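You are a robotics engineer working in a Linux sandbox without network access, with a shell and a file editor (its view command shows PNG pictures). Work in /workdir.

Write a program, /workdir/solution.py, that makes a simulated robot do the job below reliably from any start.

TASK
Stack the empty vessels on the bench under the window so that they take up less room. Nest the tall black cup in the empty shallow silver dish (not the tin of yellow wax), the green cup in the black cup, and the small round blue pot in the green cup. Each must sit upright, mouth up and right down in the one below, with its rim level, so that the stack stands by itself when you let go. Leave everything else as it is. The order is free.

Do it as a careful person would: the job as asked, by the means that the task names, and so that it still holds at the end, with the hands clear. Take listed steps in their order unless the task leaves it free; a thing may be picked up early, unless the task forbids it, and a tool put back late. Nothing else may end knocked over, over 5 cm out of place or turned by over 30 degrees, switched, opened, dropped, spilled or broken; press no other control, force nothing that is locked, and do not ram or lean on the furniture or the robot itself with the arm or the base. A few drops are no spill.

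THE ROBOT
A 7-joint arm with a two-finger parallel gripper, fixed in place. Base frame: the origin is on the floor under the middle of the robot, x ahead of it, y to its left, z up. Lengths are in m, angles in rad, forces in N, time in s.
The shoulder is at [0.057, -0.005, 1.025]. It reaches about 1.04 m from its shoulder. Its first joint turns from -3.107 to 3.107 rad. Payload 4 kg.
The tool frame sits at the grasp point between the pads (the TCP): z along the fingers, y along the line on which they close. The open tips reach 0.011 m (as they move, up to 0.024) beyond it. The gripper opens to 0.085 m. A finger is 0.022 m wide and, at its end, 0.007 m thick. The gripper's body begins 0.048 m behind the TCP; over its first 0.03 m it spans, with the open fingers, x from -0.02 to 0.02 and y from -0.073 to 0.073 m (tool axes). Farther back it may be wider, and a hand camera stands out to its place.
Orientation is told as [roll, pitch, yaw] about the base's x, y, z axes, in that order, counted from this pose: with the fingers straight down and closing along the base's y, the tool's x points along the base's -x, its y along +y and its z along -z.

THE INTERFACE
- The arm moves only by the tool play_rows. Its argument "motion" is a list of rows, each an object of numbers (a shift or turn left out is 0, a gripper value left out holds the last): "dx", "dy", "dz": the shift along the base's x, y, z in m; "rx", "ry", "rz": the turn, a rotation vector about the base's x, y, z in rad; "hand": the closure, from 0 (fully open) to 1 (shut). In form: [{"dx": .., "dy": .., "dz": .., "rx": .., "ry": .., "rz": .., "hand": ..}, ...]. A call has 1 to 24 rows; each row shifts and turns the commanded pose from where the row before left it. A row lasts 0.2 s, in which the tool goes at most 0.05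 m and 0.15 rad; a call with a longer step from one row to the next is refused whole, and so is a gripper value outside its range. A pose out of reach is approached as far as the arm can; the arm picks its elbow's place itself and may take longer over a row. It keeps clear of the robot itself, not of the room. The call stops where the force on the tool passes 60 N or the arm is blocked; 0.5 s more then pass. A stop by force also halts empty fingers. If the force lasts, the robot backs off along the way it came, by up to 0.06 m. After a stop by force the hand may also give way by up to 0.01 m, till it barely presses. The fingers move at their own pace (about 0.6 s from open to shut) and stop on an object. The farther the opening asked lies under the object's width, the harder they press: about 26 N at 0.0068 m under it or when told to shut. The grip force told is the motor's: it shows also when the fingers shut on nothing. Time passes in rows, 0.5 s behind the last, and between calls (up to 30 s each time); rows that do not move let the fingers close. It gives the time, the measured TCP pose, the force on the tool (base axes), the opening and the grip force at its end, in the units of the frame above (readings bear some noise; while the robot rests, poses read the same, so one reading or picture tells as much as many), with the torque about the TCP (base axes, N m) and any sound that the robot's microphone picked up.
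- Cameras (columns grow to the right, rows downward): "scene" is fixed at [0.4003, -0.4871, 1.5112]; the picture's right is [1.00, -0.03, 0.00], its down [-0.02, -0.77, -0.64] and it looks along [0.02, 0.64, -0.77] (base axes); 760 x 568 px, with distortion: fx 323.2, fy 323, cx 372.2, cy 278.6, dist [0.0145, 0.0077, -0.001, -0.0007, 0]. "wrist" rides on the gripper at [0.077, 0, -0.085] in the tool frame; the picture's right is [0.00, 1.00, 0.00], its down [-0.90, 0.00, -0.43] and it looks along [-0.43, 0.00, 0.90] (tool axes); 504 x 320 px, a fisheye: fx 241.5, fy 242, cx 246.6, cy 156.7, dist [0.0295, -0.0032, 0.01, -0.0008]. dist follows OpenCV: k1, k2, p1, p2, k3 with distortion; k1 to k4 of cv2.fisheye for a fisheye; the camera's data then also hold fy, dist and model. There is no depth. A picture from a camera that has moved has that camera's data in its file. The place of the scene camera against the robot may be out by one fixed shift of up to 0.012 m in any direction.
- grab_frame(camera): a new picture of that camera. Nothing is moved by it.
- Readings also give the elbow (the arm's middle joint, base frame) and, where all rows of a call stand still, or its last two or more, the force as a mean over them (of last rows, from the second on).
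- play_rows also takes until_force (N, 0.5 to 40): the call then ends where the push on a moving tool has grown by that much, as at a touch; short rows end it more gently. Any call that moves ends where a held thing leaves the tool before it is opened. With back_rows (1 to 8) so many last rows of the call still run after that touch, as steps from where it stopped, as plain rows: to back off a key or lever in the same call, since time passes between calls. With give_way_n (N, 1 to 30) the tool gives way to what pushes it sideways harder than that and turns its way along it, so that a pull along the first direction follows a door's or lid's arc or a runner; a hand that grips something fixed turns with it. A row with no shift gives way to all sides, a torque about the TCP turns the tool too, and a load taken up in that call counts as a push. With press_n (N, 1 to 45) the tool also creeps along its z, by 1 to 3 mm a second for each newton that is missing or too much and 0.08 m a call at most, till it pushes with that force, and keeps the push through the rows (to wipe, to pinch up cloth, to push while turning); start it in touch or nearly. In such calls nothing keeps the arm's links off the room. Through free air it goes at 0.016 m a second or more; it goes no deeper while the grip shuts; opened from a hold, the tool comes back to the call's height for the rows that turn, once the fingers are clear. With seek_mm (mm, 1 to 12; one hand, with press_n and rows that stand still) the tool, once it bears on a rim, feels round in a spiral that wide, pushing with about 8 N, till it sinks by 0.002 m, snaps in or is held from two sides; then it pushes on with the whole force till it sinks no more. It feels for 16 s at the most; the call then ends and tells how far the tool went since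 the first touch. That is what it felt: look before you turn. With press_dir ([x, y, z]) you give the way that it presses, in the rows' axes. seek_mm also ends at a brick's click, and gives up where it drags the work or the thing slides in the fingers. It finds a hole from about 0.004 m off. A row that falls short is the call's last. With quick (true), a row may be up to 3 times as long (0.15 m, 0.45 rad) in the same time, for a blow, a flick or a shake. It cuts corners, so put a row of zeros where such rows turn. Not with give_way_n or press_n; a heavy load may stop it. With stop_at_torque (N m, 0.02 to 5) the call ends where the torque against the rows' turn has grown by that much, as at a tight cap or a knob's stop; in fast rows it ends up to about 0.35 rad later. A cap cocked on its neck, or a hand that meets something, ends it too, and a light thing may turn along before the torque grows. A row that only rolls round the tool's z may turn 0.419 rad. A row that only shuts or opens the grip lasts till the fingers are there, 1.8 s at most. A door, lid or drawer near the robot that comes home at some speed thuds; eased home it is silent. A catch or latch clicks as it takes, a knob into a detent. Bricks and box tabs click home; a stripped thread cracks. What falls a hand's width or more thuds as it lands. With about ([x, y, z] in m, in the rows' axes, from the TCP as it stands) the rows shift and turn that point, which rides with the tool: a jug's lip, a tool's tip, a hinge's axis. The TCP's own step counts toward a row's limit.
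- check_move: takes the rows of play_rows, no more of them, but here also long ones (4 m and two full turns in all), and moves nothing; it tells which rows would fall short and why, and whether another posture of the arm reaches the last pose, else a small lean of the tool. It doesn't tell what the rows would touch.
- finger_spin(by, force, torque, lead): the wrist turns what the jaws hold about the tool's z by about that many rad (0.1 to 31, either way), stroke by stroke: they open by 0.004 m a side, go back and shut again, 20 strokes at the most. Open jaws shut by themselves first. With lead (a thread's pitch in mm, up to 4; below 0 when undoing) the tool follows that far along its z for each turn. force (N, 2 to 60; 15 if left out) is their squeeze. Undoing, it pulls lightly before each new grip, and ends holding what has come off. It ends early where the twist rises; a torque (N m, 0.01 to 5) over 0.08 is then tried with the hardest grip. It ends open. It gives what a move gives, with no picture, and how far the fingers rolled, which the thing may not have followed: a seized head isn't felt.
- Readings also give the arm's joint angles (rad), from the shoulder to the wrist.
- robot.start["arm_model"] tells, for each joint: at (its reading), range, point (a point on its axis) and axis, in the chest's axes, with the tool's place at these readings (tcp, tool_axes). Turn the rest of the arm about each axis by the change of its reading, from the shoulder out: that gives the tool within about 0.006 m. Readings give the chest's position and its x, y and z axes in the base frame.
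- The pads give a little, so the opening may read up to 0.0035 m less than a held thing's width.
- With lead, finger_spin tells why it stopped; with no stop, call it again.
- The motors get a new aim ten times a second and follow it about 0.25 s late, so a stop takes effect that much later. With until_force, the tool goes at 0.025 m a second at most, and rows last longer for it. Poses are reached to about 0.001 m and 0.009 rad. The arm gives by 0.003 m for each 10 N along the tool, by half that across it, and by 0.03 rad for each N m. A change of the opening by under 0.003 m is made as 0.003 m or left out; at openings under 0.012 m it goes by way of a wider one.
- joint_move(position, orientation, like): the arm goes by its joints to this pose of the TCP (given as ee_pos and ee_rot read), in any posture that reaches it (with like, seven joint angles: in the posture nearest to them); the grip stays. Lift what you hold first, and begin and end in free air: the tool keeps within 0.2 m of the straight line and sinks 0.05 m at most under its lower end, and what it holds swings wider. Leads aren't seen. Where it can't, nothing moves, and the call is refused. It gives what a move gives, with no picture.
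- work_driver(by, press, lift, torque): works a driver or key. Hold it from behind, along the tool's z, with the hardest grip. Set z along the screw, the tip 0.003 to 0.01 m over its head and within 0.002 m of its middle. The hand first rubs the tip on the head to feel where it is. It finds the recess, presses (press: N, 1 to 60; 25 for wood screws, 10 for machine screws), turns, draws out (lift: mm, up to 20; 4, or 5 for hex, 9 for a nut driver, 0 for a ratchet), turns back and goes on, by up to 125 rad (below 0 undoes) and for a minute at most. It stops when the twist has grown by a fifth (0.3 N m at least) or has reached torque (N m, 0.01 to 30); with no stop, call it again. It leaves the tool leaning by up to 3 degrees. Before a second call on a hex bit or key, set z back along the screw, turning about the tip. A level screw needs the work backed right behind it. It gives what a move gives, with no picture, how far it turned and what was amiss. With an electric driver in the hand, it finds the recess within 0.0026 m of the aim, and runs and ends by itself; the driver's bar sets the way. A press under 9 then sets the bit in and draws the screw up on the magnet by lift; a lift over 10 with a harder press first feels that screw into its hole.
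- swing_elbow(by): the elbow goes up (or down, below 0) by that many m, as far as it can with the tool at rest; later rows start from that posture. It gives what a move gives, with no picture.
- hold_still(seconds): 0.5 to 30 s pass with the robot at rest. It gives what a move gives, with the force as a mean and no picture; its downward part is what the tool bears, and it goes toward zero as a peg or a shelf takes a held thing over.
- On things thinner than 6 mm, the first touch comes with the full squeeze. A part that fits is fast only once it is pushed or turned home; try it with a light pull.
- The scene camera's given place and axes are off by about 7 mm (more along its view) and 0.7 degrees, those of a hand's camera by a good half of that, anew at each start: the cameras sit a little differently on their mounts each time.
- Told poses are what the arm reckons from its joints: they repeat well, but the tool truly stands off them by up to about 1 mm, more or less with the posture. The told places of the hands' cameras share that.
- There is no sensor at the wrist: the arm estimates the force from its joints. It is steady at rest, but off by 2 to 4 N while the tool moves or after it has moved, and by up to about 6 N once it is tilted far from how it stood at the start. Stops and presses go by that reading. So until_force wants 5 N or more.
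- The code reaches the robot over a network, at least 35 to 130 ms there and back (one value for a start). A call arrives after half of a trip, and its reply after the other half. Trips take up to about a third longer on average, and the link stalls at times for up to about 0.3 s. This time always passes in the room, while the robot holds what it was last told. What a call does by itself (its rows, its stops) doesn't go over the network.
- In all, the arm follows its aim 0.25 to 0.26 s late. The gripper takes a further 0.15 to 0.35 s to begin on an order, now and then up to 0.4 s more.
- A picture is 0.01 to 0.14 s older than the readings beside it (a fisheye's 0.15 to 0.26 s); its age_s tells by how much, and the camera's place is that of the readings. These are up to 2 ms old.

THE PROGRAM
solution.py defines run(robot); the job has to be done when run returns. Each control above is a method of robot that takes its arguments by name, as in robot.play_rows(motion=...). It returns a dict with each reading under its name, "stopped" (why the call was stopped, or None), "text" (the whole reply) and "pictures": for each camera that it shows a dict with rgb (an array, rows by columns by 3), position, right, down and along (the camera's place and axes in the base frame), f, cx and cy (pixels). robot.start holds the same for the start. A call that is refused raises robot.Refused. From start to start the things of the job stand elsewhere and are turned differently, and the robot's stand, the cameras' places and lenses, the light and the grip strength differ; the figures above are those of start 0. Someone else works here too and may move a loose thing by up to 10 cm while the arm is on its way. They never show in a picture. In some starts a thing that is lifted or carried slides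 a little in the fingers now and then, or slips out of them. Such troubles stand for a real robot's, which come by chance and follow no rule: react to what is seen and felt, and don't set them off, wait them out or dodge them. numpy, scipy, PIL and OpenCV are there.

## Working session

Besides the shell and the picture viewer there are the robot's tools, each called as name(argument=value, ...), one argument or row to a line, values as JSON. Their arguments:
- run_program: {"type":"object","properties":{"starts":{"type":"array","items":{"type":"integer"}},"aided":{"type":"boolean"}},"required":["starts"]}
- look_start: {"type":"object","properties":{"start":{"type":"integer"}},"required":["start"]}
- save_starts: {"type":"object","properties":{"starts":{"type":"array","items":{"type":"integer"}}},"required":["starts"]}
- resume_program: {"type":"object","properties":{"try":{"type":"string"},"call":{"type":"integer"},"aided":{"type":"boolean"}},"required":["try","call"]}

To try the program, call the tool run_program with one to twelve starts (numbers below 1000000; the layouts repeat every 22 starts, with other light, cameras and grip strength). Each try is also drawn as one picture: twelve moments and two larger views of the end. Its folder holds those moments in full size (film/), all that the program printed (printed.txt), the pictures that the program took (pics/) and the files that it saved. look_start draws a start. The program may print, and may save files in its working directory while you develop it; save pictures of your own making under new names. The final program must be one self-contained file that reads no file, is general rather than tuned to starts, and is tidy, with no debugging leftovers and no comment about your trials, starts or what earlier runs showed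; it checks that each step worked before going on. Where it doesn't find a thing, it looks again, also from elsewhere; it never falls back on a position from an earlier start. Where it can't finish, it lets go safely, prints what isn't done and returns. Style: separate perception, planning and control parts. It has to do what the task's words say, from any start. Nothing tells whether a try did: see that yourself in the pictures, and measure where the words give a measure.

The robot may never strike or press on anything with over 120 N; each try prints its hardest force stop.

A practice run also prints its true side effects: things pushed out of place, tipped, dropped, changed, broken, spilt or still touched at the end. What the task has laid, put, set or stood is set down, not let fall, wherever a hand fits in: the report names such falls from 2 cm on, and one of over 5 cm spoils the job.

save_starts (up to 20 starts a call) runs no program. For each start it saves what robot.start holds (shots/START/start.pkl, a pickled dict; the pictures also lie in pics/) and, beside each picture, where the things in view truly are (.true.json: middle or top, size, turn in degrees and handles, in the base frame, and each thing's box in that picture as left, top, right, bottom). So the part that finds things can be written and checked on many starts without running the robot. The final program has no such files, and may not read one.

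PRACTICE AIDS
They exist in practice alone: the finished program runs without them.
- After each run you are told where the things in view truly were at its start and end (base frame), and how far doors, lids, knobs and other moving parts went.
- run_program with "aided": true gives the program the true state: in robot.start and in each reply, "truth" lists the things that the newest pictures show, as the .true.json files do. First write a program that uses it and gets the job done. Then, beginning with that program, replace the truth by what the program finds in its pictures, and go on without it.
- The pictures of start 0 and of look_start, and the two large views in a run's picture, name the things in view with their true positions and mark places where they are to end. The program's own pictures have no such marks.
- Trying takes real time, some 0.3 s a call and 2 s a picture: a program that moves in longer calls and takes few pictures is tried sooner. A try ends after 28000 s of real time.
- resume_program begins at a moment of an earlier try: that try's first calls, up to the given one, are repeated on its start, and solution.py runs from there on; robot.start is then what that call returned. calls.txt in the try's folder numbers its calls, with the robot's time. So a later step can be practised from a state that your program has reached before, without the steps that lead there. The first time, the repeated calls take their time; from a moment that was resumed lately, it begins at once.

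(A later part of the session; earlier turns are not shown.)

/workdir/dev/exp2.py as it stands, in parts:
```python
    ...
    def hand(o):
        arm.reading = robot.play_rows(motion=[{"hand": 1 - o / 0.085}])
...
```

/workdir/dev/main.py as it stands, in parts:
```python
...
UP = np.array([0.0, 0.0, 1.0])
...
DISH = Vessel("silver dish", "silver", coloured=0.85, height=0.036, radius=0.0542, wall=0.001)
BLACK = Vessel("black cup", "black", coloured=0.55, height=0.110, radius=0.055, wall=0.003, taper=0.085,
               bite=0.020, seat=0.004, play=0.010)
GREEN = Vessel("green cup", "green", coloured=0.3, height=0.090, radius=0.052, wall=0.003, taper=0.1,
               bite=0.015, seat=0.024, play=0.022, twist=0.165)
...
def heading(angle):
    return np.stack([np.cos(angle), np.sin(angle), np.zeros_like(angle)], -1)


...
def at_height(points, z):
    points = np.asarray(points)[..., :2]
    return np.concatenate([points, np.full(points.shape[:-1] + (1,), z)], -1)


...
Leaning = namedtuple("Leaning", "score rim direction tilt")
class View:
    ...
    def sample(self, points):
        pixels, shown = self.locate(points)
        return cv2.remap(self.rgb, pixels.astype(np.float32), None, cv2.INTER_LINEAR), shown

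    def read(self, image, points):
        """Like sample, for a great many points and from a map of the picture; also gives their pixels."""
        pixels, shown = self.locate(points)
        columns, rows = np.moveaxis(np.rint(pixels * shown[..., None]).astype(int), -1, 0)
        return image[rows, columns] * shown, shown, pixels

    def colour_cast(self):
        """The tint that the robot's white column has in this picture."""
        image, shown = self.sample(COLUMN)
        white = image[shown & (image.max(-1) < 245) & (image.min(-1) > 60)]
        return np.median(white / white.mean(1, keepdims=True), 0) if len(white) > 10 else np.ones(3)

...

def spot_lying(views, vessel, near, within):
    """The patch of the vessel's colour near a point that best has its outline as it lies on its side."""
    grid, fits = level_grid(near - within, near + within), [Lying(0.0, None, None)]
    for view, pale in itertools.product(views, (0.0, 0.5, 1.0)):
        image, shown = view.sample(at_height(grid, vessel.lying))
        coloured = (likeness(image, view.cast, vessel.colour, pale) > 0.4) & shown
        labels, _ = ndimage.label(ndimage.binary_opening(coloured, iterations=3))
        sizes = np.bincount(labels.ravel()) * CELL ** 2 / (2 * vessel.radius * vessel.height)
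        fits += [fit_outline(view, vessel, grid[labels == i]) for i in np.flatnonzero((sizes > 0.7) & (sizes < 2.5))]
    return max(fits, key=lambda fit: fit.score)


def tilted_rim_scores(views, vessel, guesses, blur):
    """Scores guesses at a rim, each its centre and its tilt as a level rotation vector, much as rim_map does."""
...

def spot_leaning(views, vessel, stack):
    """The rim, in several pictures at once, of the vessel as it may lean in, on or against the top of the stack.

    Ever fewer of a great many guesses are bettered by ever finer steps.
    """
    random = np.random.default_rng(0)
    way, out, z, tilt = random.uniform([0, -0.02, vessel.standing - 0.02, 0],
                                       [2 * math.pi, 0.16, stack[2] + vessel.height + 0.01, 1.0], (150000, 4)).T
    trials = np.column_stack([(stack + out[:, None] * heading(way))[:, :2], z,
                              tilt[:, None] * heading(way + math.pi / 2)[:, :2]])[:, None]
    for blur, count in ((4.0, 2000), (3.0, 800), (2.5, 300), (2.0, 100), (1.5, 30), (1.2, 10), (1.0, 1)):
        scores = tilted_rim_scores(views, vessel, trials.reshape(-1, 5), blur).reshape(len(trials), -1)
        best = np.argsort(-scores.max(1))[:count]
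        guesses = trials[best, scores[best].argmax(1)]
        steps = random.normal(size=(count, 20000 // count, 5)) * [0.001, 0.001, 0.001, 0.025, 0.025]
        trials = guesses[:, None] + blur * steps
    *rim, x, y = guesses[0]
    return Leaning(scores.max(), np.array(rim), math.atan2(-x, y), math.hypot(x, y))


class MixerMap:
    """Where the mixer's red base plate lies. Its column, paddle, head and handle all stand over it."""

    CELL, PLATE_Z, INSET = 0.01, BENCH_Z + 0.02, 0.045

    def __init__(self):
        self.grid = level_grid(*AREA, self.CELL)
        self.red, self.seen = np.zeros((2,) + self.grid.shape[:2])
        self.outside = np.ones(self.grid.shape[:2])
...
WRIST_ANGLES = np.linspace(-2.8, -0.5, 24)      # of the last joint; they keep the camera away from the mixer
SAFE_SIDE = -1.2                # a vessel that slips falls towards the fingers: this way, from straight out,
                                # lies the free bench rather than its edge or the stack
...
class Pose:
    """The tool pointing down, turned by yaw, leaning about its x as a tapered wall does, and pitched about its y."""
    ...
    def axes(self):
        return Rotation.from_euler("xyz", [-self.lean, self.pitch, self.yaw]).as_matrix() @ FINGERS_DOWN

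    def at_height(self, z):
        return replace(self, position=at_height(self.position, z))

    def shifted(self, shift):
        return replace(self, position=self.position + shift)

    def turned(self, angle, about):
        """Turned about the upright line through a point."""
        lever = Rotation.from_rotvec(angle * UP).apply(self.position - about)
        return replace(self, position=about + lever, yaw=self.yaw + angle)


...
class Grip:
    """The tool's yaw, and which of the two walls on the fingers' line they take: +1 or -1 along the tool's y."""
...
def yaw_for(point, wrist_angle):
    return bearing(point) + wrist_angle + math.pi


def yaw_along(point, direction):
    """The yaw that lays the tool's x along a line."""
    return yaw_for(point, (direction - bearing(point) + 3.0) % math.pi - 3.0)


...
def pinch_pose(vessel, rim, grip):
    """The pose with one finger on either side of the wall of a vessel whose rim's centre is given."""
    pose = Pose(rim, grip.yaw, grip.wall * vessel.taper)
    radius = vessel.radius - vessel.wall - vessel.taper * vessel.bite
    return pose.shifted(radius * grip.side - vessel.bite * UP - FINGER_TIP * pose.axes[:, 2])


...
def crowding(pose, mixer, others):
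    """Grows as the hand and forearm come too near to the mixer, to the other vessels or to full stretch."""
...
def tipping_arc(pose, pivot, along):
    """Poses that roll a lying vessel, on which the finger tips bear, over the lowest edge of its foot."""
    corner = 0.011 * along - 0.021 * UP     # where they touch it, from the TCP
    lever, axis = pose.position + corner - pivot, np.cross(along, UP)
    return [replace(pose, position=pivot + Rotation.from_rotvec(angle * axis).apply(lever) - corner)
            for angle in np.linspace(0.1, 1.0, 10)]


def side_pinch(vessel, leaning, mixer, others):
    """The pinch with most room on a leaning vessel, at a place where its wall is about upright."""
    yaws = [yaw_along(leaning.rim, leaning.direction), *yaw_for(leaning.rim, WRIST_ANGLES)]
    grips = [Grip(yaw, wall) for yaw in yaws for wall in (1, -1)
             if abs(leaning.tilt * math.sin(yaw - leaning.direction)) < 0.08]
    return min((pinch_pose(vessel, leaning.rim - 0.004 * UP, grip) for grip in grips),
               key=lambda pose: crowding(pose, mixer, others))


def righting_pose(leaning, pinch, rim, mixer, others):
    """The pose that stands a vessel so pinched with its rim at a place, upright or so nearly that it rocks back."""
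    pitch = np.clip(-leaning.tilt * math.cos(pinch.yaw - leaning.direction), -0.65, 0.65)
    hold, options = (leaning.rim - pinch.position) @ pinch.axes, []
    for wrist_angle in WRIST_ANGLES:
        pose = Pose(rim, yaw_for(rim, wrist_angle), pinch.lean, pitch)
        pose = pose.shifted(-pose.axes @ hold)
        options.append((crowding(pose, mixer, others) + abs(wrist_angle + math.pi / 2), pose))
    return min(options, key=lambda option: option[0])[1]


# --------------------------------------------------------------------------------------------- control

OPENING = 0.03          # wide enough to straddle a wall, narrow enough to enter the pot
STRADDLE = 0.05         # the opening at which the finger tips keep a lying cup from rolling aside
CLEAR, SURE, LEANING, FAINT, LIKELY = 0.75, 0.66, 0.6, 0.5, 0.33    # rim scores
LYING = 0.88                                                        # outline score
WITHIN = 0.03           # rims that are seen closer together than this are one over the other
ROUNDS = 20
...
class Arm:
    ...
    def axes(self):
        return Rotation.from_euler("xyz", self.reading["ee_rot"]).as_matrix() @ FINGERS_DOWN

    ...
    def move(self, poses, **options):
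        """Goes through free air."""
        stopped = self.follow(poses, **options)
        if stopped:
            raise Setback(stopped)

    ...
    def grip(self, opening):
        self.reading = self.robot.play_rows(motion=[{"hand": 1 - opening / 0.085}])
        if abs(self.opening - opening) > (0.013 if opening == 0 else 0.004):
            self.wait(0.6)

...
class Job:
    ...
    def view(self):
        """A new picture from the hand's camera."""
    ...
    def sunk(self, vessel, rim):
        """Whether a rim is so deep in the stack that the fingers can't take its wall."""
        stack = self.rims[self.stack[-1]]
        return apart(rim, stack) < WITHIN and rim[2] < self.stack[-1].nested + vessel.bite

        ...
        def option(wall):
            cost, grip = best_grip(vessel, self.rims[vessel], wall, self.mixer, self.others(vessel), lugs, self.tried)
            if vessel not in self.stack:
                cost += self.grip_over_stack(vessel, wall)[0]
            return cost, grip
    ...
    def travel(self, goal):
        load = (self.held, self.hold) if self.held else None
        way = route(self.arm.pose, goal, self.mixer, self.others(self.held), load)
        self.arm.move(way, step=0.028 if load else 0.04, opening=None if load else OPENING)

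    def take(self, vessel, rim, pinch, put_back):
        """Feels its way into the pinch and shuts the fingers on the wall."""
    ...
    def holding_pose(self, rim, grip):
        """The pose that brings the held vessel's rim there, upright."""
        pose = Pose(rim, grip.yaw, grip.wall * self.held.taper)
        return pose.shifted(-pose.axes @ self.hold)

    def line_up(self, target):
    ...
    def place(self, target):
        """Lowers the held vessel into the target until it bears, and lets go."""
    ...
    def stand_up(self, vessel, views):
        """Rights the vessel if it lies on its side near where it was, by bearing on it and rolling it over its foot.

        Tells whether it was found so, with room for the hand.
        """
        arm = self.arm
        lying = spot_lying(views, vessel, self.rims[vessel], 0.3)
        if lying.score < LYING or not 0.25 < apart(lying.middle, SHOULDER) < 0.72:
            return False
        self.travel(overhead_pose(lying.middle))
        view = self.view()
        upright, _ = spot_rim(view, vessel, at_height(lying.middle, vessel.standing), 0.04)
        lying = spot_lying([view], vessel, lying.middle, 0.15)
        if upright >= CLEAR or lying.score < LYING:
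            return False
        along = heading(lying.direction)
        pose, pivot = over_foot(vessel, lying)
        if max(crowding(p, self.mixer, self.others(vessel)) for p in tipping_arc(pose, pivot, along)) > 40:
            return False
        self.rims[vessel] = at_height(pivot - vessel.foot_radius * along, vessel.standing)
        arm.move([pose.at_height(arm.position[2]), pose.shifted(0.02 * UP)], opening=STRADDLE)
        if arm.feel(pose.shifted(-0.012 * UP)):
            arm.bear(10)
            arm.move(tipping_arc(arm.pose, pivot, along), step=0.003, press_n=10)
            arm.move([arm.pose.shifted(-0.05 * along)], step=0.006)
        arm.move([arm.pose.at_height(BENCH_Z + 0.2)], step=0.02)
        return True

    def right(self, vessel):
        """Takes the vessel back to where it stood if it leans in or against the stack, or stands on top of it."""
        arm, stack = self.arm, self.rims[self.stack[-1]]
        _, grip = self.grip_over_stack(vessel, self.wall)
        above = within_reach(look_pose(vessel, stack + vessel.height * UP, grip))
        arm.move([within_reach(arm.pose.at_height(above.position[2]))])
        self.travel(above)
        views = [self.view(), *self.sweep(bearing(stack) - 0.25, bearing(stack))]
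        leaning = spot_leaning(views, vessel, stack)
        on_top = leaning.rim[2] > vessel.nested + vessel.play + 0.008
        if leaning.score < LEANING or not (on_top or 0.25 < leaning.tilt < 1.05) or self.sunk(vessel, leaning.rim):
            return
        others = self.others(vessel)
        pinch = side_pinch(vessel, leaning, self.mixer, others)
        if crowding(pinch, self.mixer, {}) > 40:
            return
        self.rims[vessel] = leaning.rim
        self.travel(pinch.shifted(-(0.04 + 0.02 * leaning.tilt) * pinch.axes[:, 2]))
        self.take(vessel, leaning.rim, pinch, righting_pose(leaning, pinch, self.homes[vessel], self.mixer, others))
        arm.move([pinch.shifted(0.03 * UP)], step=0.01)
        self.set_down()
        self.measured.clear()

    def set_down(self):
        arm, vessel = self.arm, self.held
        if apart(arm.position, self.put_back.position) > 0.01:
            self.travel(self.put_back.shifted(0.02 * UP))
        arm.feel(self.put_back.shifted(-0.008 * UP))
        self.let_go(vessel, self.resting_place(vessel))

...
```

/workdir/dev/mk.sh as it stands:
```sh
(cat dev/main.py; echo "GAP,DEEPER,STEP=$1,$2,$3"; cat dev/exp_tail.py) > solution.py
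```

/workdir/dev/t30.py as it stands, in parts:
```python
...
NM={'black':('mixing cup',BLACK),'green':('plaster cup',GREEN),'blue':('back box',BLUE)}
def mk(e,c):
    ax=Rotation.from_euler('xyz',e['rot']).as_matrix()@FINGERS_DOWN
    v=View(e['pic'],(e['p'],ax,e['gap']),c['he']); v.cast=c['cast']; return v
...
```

```bash
cd /workdir && cat dev/sheet.py | head -30; for r in 101 102 105; do echo == $r; grep -n "^right\|^stand_up\|leaning\|^survey\|^  ->" runs/043_start$r/events.txt | cut -c1-170 | sed -n 3,14p; grep -A12 "^right" runs/043_start$r/events.txt | grep "pic" | tr '\n' ' '; echo; done
```

```text
import sys
from PIL import Image, ImageDraw
run=sys.argv[1]; ids=sys.argv[2:]
W=Image.new('RGB',(504*3,320*((len(ids)+2)//3)))
for i,k in enumerate(ids):
    im=Image.open(f'runs/{run}/pics/{int(k):03d}_wrist.png').convert('RGB'); ImageDraw.Draw(im).text((250,5),k,fill=(255,0,0)); W.paste(im,((i%3)*504,(i//3)*320))
W.save('dev/a.png')
== 101
55:right ['black'] truth silver[0.413 0.009 0.936]/0 black[0.405 0.045 1.046]/0 green[ 0.52  -0.289  0.99 ]/0 blue[ 0.525 -0.456  0.946]/0
64:    leaning black 0.81 tilt 4/0 dir -127 err [  3.   5. -11.]
147:right ['green'] truth silver[0.414 0.01  0.936]/0 black[0.411 0.01  1.014]/0 green[0.408 0.017 1.082]/40 blue[ 0.525 -0.456  0.946]/0
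156:    leaning green 0.63 tilt 10/40 dir -154 err [  7. -13. -55.]
211:survey [] truth silver[0.414 0.016 0.936]/0 black[0.429 0.017 1.028]/58 green[ 0.606 -0.401  0.992]/84 blue[ 0.518 -0.466  0.946]/0
236:stand_up ['green'] truth silver[0.414 0.016 0.936]/0 black[0.429 0.017 1.028]/58 green[ 0.606 -0.401  0.992]/84 blue[ 0.518 -0.466  0.946]/0
237:  -> green[ 0.544 -0.376  0.99 ] blue[ 0.524 -0.462  0.945] silver[0.413 0.009 0.936] black[0.408 0.007 1.011]
253:survey [] truth silver[0.414 0.016 0.936]/0 black[0.429 0.017 1.028]/58 green[ 0.606 -0.401  0.992]/84 blue[ 0.518 -0.466  0.946]/0
277:stand_up ['green'] truth silver[0.414 0.016 0.936]/0 black[0.429 0.017 1.028]/58 green[ 0.606 -0.401  0.992]/84 blue[ 0.518 -0.466  0.946]/0
282:  -> green[ 0.528 -0.382  0.99 ] blue[ 0.524 -0.462  0.945] silver[0.413 0.009 0.936] black[0.408 0.007 1.011]
298:survey [] truth silver[0.414 0.016 0.936]/0 black[0.429 0.017 1.028]/58 green[ 0.606 -0.401  0.992]/84 blue[ 0.518 -0.466  0.946]/0
323:stand_up ['green'] truth silver[0.414 0.016 0.936]/0 black[0.429 0.017 1.028]/58 green[ 0.606 -0.401  0.992]/84 blue[ 0.518 -0.466  0.946]/0
  pic 12 ['right', 'advance']   pic 13 ['sweep', 'right']   pic 14 ['sweep', 'right']   pic 25 ['right', 'advance']   pic 26 ['sweep', 'right']   pic 27 ['sweep', 'right']   pic 28 ['glance', 'inspect'] 
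== 102
50:right ['black'] truth silver[0.575 0.011 0.936]/0 black[0.573 0.012 1.014]/0 green[ 0.437 -0.173  0.99 ]/0 blue[ 0.395 -0.383  0.946]/0
59:    leaning black 0.87 tilt 2/0 dir 25 err [-2. -2. -1.]
95:right ['green'] truth silver[0.575 0.012 0.936]/0 black[0.573 0.013 1.014]/0 green[ 0.506 -0.134  0.992]/84 blue[ 0.395 -0.383  0.946]/0
104:    leaning green 0.50 tilt 19/84 dir 26 err [-5. -6. -6.]
114:survey [] truth silver[0.575 0.012 0.936]/0 black[0.573 0.013 1.014]/0 green[ 0.506 -0.134  0.992]/84 blue[ 0.395 -0.383  0.946]/0
138:stand_up ['green'] truth silver[0.575 0.012 0.936]/0 black[0.573 0.013 1.014]/0 green[ 0.506 -0.134  0.992]/84 blue[ 0.395 -0.383  0.946]/0
142:  -> blue[ 0.394 -0.382  0.945] green[ 0.572 -0.418  0.99 ] silver[0.57  0.011 0.936] black[0.572 0.016 1.016]
163:survey [] truth silver[0.575 0.012 0.936]/0 black[0.573 0.013 1.014]/0 green[ 0.506 -0.134  0.992]/84 blue[ 0.395 -0.383  0.946]/0
188:stand_up ['green'] truth silver[0.575 0.012 0.936]/0 black[0.573 0.013 1.014]/0 green[ 0.506 -0.134  0.992]/84 blue[ 0.395 -0.383  0.946]/0
189:  -> blue[ 0.394 -0.382  0.945] green[ 0.568 -0.412  0.99 ] silver[0.57  0.011 0.936] black[0.572 0.016 1.016]
211:survey [] truth silver[0.575 0.012 0.936]/0 black[0.573 0.013 1.014]/0 green[ 0.506 -0.134  0.992]/84 blue[ 0.395 -0.383  0.946]/0
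236:stand_up ['green'] truth silver[0.575 0.012 0.936]/0 black[0.573 0.013 1.014]/0 green[ 0.506 -0.134  0.992]/84 blue[ 0.395 -0.383  0.946]/0
  pic 11 ['right', 'advance']   pic 12 ['sweep', 'right']   pic 13 ['sweep', 'right']   pic 14 ['glance', 'inspect']   pic 19 ['right', 'advance']   pic 20 ['sweep', 'right']   pic 21 ['sweep', 'right']   pic 22 ['glance', 'inspect'] 
== 105
48:right ['black'] truth silver[0.428 0.446 0.936]/0 black[0.353 0.339 1.005]/85 green[0.473 0.175 0.99 ]/0 blue[0.614 0.094 0.946]/0
57:    leaning black 0.38 tilt 33/85 dir 45 err [182. 189.  33.]
65:survey [] truth silver[0.428 0.446 0.936]/0 black[0.353 0.339 1.005]/85 green[0.473 0.175 0.99 ]/0 blue[0.614 0.094 0.946]/0
87:stand_up ['black'] truth silver[0.428 0.446 0.936]/0 black[0.353 0.339 1.005]/85 green[0.473 0.175 0.99 ]/0 blue[0.614 0.094 0.946]/0
88:  -> green[0.476 0.176 0.99 ] blue[0.62  0.098 0.945] silver[0.437 0.444 0.936] black[ 0.218 -0.182  1.014]
114:survey [] truth silver[0.428 0.446 0.936]/0 black[0.353 0.339 1.005]/85 green[0.473 0.175 0.99 ]/0 blue[0.614 0.094 0.946]/0
138:stand_up ['black'] truth silver[0.428 0.446 0.936]/0 black[0.353 0.339 1.005]/85 green[0.473 0.175 0.99 ]/0 blue[0.614 0.094 0.946]/0
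139:  -> green[0.476 0.176 0.99 ] blue[0.62  0.098 0.945] silver[0.437 0.444 0.936] black[ 0.218 -0.18   1.014]
165:survey [] truth silver[0.428 0.446 0.936]/0 black[0.353 0.339 1.005]/85 green[0.473 0.175 0.99 ]/0 blue[0.614 0.094 0.946]/0
187:stand_up ['black'] truth silver[0.428 0.446 0.936]/0 black[0.353 0.339 1.005]/85 green[0.473 0.175 0.99 ]/0 blue[0.614 0.094 0.946]/0
188:  -> green[0.476 0.176 0.99 ] blue[0.62  0.098 0.945] silver[0.437 0.444 0.936] black[ 0.22  -0.18   1.014]
264:survey [] truth silver[0.428 0.446 0.936]/0 black[0.353 0.339 1.005]/85 green[0.473 0.175 0.99 ]/0 blue[0.614 0.094 0.946]/0
  pic 10 ['right', 'advance']   pic 11 ['sweep', 'right']   pic 12 ['sweep', 'right']   pic 13 ['glance', 'inspect'] 
```

```bash
cd /workdir && cat > dev/sh2.py <<'EOF'
import sys,pickle,numpy as np,cv2
tiles=[]
for a in sys.argv[1:]:
    run,ids=a.split(':'); log=pickle.load(open(f'/workdir/runs/{run}/log.pkl','rb'))
    for i in ids.split(','):
        im=cv2.resize(np.ascontiguousarray(log[int(i)]['pic']['rgb']),(400,254),interpolation=cv2.INTER_AREA); cv2.putText(im,f'{run[9:]}:{i}',(150,15),0,0.5,(255,0,0),1); tiles.append(im)
while len(tiles)%3: tiles.append(np.zeros_like(tiles[0]))
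cv2.imwrite('/workdir/dev/a.png',np.vstack([np.hstack(tiles[i:i+3]) for i in range(0,len(tiles),3)])[...,::-1])
EOF
sed -n 136,142p runs/043_start102/events.txt | cut -c1-140; python3 dev/sh2.py 043_start101:25,26,27 043_start102:19,20,21 043_start105:10,11,12
```

```text
  play_rows t=115.8 p=[0.0788, 0.304, 1.2199] r=[0.0, -0.005, 3.07] gap=0.03 gf=0.1 F=[-0.1, 0.5, 2.9] q=[0.258, 0.18, -1.51, 1.269, 0.182, 
  pic 34 ['sweep', 'survey']
stand_up ['green'] truth silver[0.575 0.012 0.936]/0 black[0.573 0.013 1.014]/0 green[ 0.506 -0.134  0.992]/84 blue[ 0.395 -0.383  0.946]/0
  play_rows t=126.1 p=[0.5196, -0.077, 1.0986] r=[0.002, 0.002, 1.285] gap=0.03 gf=0.0 F=[-1.1, -1.0, 1.2] q=[-0.799, 0.667, -1.326, 1.203, 
  pic 35 ['stand_up', 'survey']
    spot_rim green [ 0.5103 -0.1436  0.99  ] 0.42 (0.04,){} err=[ 4.3 -9.6 -2. ] tilt=84
  -> blue[ 0.394 -0.382  0.945] green[ 0.572 -0.418  0.99 ] silver[0.57  0.011 0.936] black[0.572 0.016 1.016]
```

View /workdir/dev/a.png

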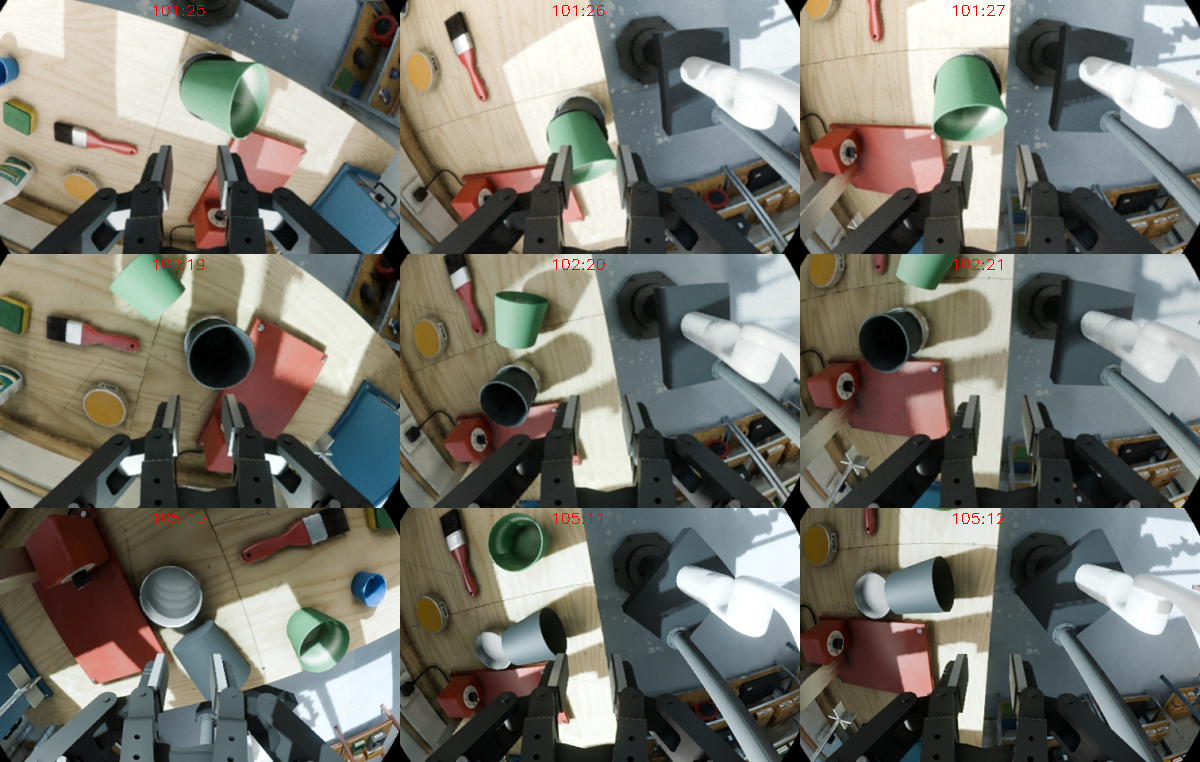

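```bash
cd /workdir && cat > dev/t31.py <<'EOF'
import sys,glob,pickle,time
sys.path.insert(0,'/workdir/dev')
from main import *
exec(open('/workdir/dev/t30.py').read().split('tiles=[]')[0].split('from main import *')[1])
log=pickle.load(open(f'runs/043_start101/log.pkl','rb')); v=GREEN
c=dict(he=0,cast=np.ones(3)); c['cast']=mk(log[1],c).colour_cast()
views=[mk(log[i],c) for i in (25,26,27)]; t=log[27]['truth']['plaster cup']; rng=np.random.default_rng(0)
best=[]
for dirn in range(0,360,15):
    rv=math.radians(t['tilt'])*heading(math.radians(dirn+90)); rim=t['centre']+Rotation.from_rotvec(rv).apply(v.height/2*UP)
    gs=np.array([[*rim,*rv[:2]]])+rng.normal(size=(3000,5))*[.004,.004,.004,.06,.06]
    sc=tilted_rim_scores(views,v,gs,1.0); best.append((sc.max(),dirn,gs[sc.argmax()]))
s,d,g=max(best,key=lambda b:b[0]); print(s,d,g)
for blur in (4,3,2,1): print(blur,tilted_rim_scores(views,v,g[None],blur),[tilted_rim_scores([w],v,g[None],blur) for w in views])
print(spot_leaning(views,v,np.array([.411,.01,1.014])))
EOF
python3 dev/t31.py
```

```text
0.7192992066498776 105 [ 0.39685076  0.04272546  1.06853263 -0.65827071 -0.21814699]
4 [0.32490442] [array([0.29494931]), array([0.14526686]), array([0.28565412])]
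3 [0.42602234] [array([0.38622642]), array([0.20287378]), array([0.36613494])]
2 [0.56513491] [array([0.51902535]), array([0.28473106]), array([0.46746518])]
1 [0.71929921] [array([0.67702994]), array([0.37928453]), array([0.56572188])]
Leaning(score=np.float64(0.6303988208316423), rim=array([4.07971364e-01, 3.13973384e-04, 1.02693116e+00]), direction=-2.9093488085558237, tilt=0.1122214015252068)
```

```bash
cd /workdir && python3 - <<'EOF'
p='dev/main.py'; s=open(p).read()
a=s.index('def spot_leaning('); b=s.index('class MixerMap:')
s=s[:a]+'''def spot_leaning(views, vessel, stack):
    """The rim, in several pictures at once, of the vessel as it may lean in, on or against the top of the stack.

    Ever fewer of a great many guesses, none of them alike, are bettered by ever finer steps.
    """
    random, step = np.random.default_rng(0), np.array([0.001, 0.001, 0.001, 0.025, 0.025])
    way, out, z, tilt = random.uniform([0, -0.02, vessel.standing - 0.02, 0],
                                       [2 * math.pi, 0.16, stack[2] + vessel.height + 0.01, 1.0], (150000, 4)).T
    guesses = np.column_stack([(stack + out[:, None] * heading(way))[:, :2], z,
                               tilt[:, None] * heading(way + math.pi / 2)[:, :2]])
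    for blur, count in ((4.0, 3000), (3.0, 1000), (2.2, 300), (1.6, 100), (1.2, 30), (1.0, 10), (0.9, 1)):
        scores = tilted_rim_scores(views, vessel, guesses, blur)
        ranked = guesses[np.argsort(-scores)]
        _, unlike = np.unique(np.floor(ranked / (12 * step)), axis=0, return_index=True)
        guesses = np.resize(ranked[np.sort(unlike)[:count]], (30000, 5))
        guesses += blur * step * random.normal(size=guesses.shape)
    *rim, x, y = ranked[0]
    return Leaning(scores.max(), np.array(rim), math.atan2(-x, y), math.hypot(x, y))


'''+s[b:]
open(p,'w').write(s)
EOF
python3 dev/t31.py | tail -1; python3 dev/t30.py 041 042
```

```text
Leaning(score=np.float64(0.7431437786191408), rim=array([0.39723641, 0.04317769, 1.06878536]), direction=1.9194447136905453, tilt=0.7003230585357065)
041_start100 black 0.91 [0.89 0.91 0.6 ] err [ 2. -5. -2.] tilt 34 35 dir -39 6.1s
041_start101 black 0.91 [0.8  0.88 0.74] err [ 1. -5. -3.] tilt 42 42 dir -69 6.4s
041_start102 black 0.90 [0.16 0.9  0.86] err [-5. -1. -1.] tilt 4 0 dir 7 6.4s
041_start103 black 0.82 [0.25 0.87 0.88] err [-1. -8.  1.] tilt 3 0 dir 96 6.7s
041_start103 green 0.45 [0.38 0.42 0.09] err [-12.   7. -22.] tilt 11 84 dir -85 6.5s
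041_start104 black 0.56 [0.37 0.75 0.52] err [ -61. -203.   25.] tilt 69 85 dir 178 6.4s
041_start105 black 0.88 [0.33 0.87 0.88] err [2. 5. 2.] tilt 1 0 dir 127 6.3s
041_start106 black 0.88 [0.   0.85 0.89] err [ 2.  1. -1.] tilt 3 0 dir 2 6.2s
041_start2019 black 0.22 [0.17 0.22 0.12] err [107.  97. -42.] tilt 2 85 dir 0 6.0s
042_start107 green 0.69 [0.   0.7  0.59] err [-4.  4. -1.] tilt 38 40 dir 79 6.1s
042_start108 green 0.00 [-0.  0. -0.] err [-322.   92.  -14.] tilt 12 84 dir -23 5.7s
042_start109 green 0.89 [0.41 0.91 0.91] err [ 9. -4.  1.] tilt 0 0 dir -152 6.3s
042_start110 green 0.87 [0.82 0.83 0.  ] err [ 5.  2. -3.] tilt 48 41 dir -119 6.1s
042_start111 green 0.72 [0.   0.54 0.77] err [ 8.  3. -2.] tilt 35 35 dir 139 6.5s
042_start112 green 0.76 [0.74 0.75 0.  ] err [1. 4. 3.] tilt 29 28 dir -46 6.1s
```

```bash
cd /workdir && python3 - <<'EOF'
p='dev/main.py'; s=open(p).read()
def rep(a,b):
    global s
    assert s.count(a)==1,(s.count(a),a)
    s=s.replace(a,b)
rep('''    def turned(self, angle, about):''','''    def to_tool(self, point):
        return (point - self.position) @ self.axes

    def bringing(self, hold):
        """Shifted so that a point, given in tool axes, takes the place of the TCP."""
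        return self.shifted(-self.axes @ hold)

    def turned(self, angle, about):''')
a=s.index('def side_pinch('); b=s.index('# --------------------------------------------------------------------------------------------- control')
s=s[:a]+'''def side_pinch(vessel, leaning, mixer, others):
    """The (cost, pose) with most room to pinch a leaning vessel where its wall is upright, pitched only as needed."""
    options = []
    for yaw, wall in itertools.product([yaw_along(leaning.rim, leaning.direction), *yaw_for(leaning.rim, WRIST_ANGLES)],
                                       (1, -1)):
        forward, sideways, _ = leaning.tilt * heading(leaning.direction - yaw)
        if abs(sideways) < 0.08:
            plain = pinch_pose(vessel, leaning.rim - 0.004 * UP, Grip(yaw, wall))
            pose = Pose(leaning.rim, yaw, plain.lean, forward - np.clip(forward, -SLANT, SLANT))
            pose = pose.bringing(plain.to_tool(leaning.rim))
            options.append((crowding(pose, mixer, others), pose))
    return min(options, key=lambda option: option[0])


def righting_pose(leaning, pinch, rim, mixer, others):
    """The pose with most room that holds a vessel so pinched upright, with its rim at a place."""
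    pitch = pinch.pitch - leaning.tilt * math.cos(leaning.direction - pinch.yaw)
    poses = {angle: Pose(rim, yaw_for(rim, angle), pinch.lean, pitch).bringing(pinch.to_tool(leaning.rim))
             for angle in WRIST_ANGLES}
    return poses[min(poses, key=lambda angle: crowding(poses[angle], mixer, others) + abs(angle + math.pi / 2))]


'''+s[b:]
rep('''SAFE_SIDE = -1.2 ''','''SLANT = 0.7                     # how far the fingers may slant along a wall that they pinch
SAFE_SIDE = -1.2 ''')
rep('''        pose = Pose(rim, grip.yaw, grip.wall * self.held.taper)
        return pose.shifted(-pose.axes @ self.hold)
''','''        return Pose(rim, grip.yaw, grip.wall * self.held.taper).bringing(self.hold)
''')
a=s.index('        if leaning.score < LEANING or'); b=s.index('    def set_down(')
s=s[:a]+'''        if leaning.score >= LEANING and (on_top or leaning.tilt > 0.25) and not self.sunk(vessel, leaning.rim):
            self.take_home(vessel, leaning)
            self.measured.clear()

    def take_home(self, vessel, leaning):
        """Stands a leaning or lying vessel where it first stood; tells whether there was room for the hand."""
        others = self.others(vessel)
        cost, pinch = side_pinch(vessel, leaning, self.mixer, others)
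        if cost > CROWDED or vessel not in self.homes:
            return False
        self.rims[vessel] = leaning.rim + vessel.radius * math.sin(leaning.tilt) * UP
        self.travel(pinch.shifted(-0.055 * pinch.axes[:, 2]))
        self.take(vessel, leaning.rim, pinch, righting_pose(leaning, pinch, self.homes[vessel], self.mixer, others))
        self.arm.move([pinch.shifted(0.03 * UP)], step=0.01)
        self.set_down()
        return True

'''+s[b:]
rep('''        """Rights the vessel if it lies on its side near where it was, by bearing on it and rolling it over its foot.

        Tells whether it was found so, with room for the hand.
        """
        arm = self.arm
        lying = spot_lying(views, vessel, self.rims[vessel], 0.3)
''','''        """Rights the vessel if it lies on its side near where it was; tells whether it was found so and could be.

        The fingers bear on it and roll it over its foot, or, where there is no room for that, take it by its mouth.
        """
        arm = self.arm
        dish = (DISH, self.rims[DISH]) if vessel is BLACK else None     # it is as grey as that cup in sunlight
        lying = spot_lying(views, vessel, self.rims[vessel], 0.3, dish)
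''')
rep("lying = spot_lying([view], vessel, lying.middle, 0.15)","lying = spot_lying([view], vessel, lying.middle, 0.15, dish)")
rep('''tipping_arc(pose, pivot, along)) > 40:
            return False
''','''tipping_arc(pose, pivot, along)) > CROWDED:
            rim = lying.middle + vessel.height / 2 * (along + vessel.taper * UP)
            return self.take_home(vessel, Leaning(lying.score, rim, lying.direction, math.pi / 2 - vessel.taper))
''')
rep('''WITHIN = 0.03 ''','''CROWDED = 40            # the crowding at which the hand does not go to a fallen vessel
WITHIN = 0.03 ''')
rep('''def spot_lying(views, vessel, near, within):''','''def spot_lying(views, vessel, near, within, masked=None):''')
rep('''        image, shown = view.sample(at_height(grid, vessel.lying))
''','''        view.held = masked
        image, shown = view.sample(at_height(grid, vessel.lying))
''')
open(p,'w').write(s)
EOF
cat > dev/t32.py <<'EOF'
import sys,glob,pickle,time
sys.path.insert(0,'/workdir/dev')
from main import *
exec(open('/workdir/dev/t30.py').read().split('tiles=[]')[0].split('from main import *')[1])
for run,col,ids in (('043_start105','black',range(10,27)),('041_start2019','black',range(10,14)),('041_start104','black',range(13,17)),('043_start102','green',[19,20,21,35])):
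    log=pickle.load(open(f'runs/{run}/log.pkl','rb')); name,v=NM[col]
    c=dict(he=0,cast=np.ones(3)); c['cast']=mk([e for e in log if e['cam']=='wrist'][0],c).colour_cast()
    for i in ids:
        if log[i]['cam']!='wrist': continue
        t=log[i]['truth']; cen=np.array(t[name]['centre']); dish=at_height(t['hard oil dish']['centre'],DISH.standing); out=[]
        for m in (None,(DISH,dish)):
            f=spot_lying([mk(log[i],c)],v,cen,0.3,m)
            if f.score>0.7: out.append(f"{m is not None} {f.score:.2f} {np.round(1000*(f.middle-cen))[:2]} {math.degrees(f.direction)%360:.0f}")
        if out: print(run,i,log[i]['tag'],out)
EOF
python3 dev/t32.py
```

```text
043_start105 10 right advance ['True 0.73 [107. 202.] 102']
043_start105 11 sweep right ['True 0.83 [  3. -10.] 252']
043_start105 12 sweep right ['False 0.72 [117. 217.] 194', 'True 0.84 [-6. -1.] 244']
043_start105 13 glance inspect ['True 0.80 [113. 198.] 85']
043_start105 14 glance inspect ['False 0.80 [ 5. 13.] 231', 'True 0.88 [ 5. 11.] 239']
043_start105 18 sweep survey ['False 0.77 [-211. -162.] 146', 'True 0.77 [-211. -162.] 146']
043_start105 21 sweep survey ['False 0.72 [66. 48.] 239']
043_start105 22 sweep survey ['True 0.88 [-3.  2.] 242']
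041_start2019 10 sweep _drop ['False 0.76 [88. 67.] 14']
041_start2019 11 sweep _drop ['False 0.91 [ 4. -3.] 228', 'True 0.92 [ 4. -3.] 228']
041_start2019 13 _drop line_up ['False 0.79 [-102.  -91.] 280', 'True 0.79 [-102.  -91.] 280']
041_start104 14 sweep _drop ['False 0.80 [  8. -11.] 11', 'True 0.80 [  8. -11.] 11']
041_start104 15 sweep _drop ['False 0.85 [3. 4.] 88', 'True 0.85 [3. 4.] 88']
041_start104 16 _drop line_up ['False 0.87 [15. -1.] 96', 'True 0.87 [15. -1.] 96']
043_start102 19 right advance ['False 0.95 [-3.  4.] 241', 'True 0.95 [-3.  4.] 241']
043_start102 20 sweep right ['False 0.98 [-6. -2.] 241', 'True 0.98 [-6. -2.] 241']
043_start102 35 stand_up survey ['False 0.96 [-3. -1.] 241', 'True 0.96 [-3. -1.] 241']
```

```bash
cd /workdir && ls && ls dev | head -100 && wc -l dev/main.py dev/main_v4.py && diff dev/main.py dev/main_v4.py | wc -l
```

```text
dev
pics
runs
shots
solution.py
start0
a.png
b.png
cam.py
crops.png
crops.py
data.py
ev.sh
exp2.py
exp3.py
exp4.py
exp5.py
exp6.py
exp7.py
exp8.py
exp9.py
exp_tail.py
grip.py
lib0.py
list.py
m0.png
m12.png
m18.png
m6.png
main.py
main_v1.py
main_v2.py
main_v3.py
main_v4.py
mk.sh
mont.py
ov.py
per.py
polar.py
sh2.py
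sheet.py
sweeps.pkl
t1.py
t10.py
t11.py
t12.py
t13.py
t14.py
t15.py
t16.py
t17.py
t18.py
t19.py
t2.py
t20.py
t21.py
t22.py
t23.py
t24.py
t25.py
t26.py
t3.py
t30.py
t31.py
t32.py
t4.py
t5.py
t6.py
t7.py
t8.py
t9.py
wrap.py
  1168 dev/main.py
  1016 dev/main_v4.py
  2184 total
311
```

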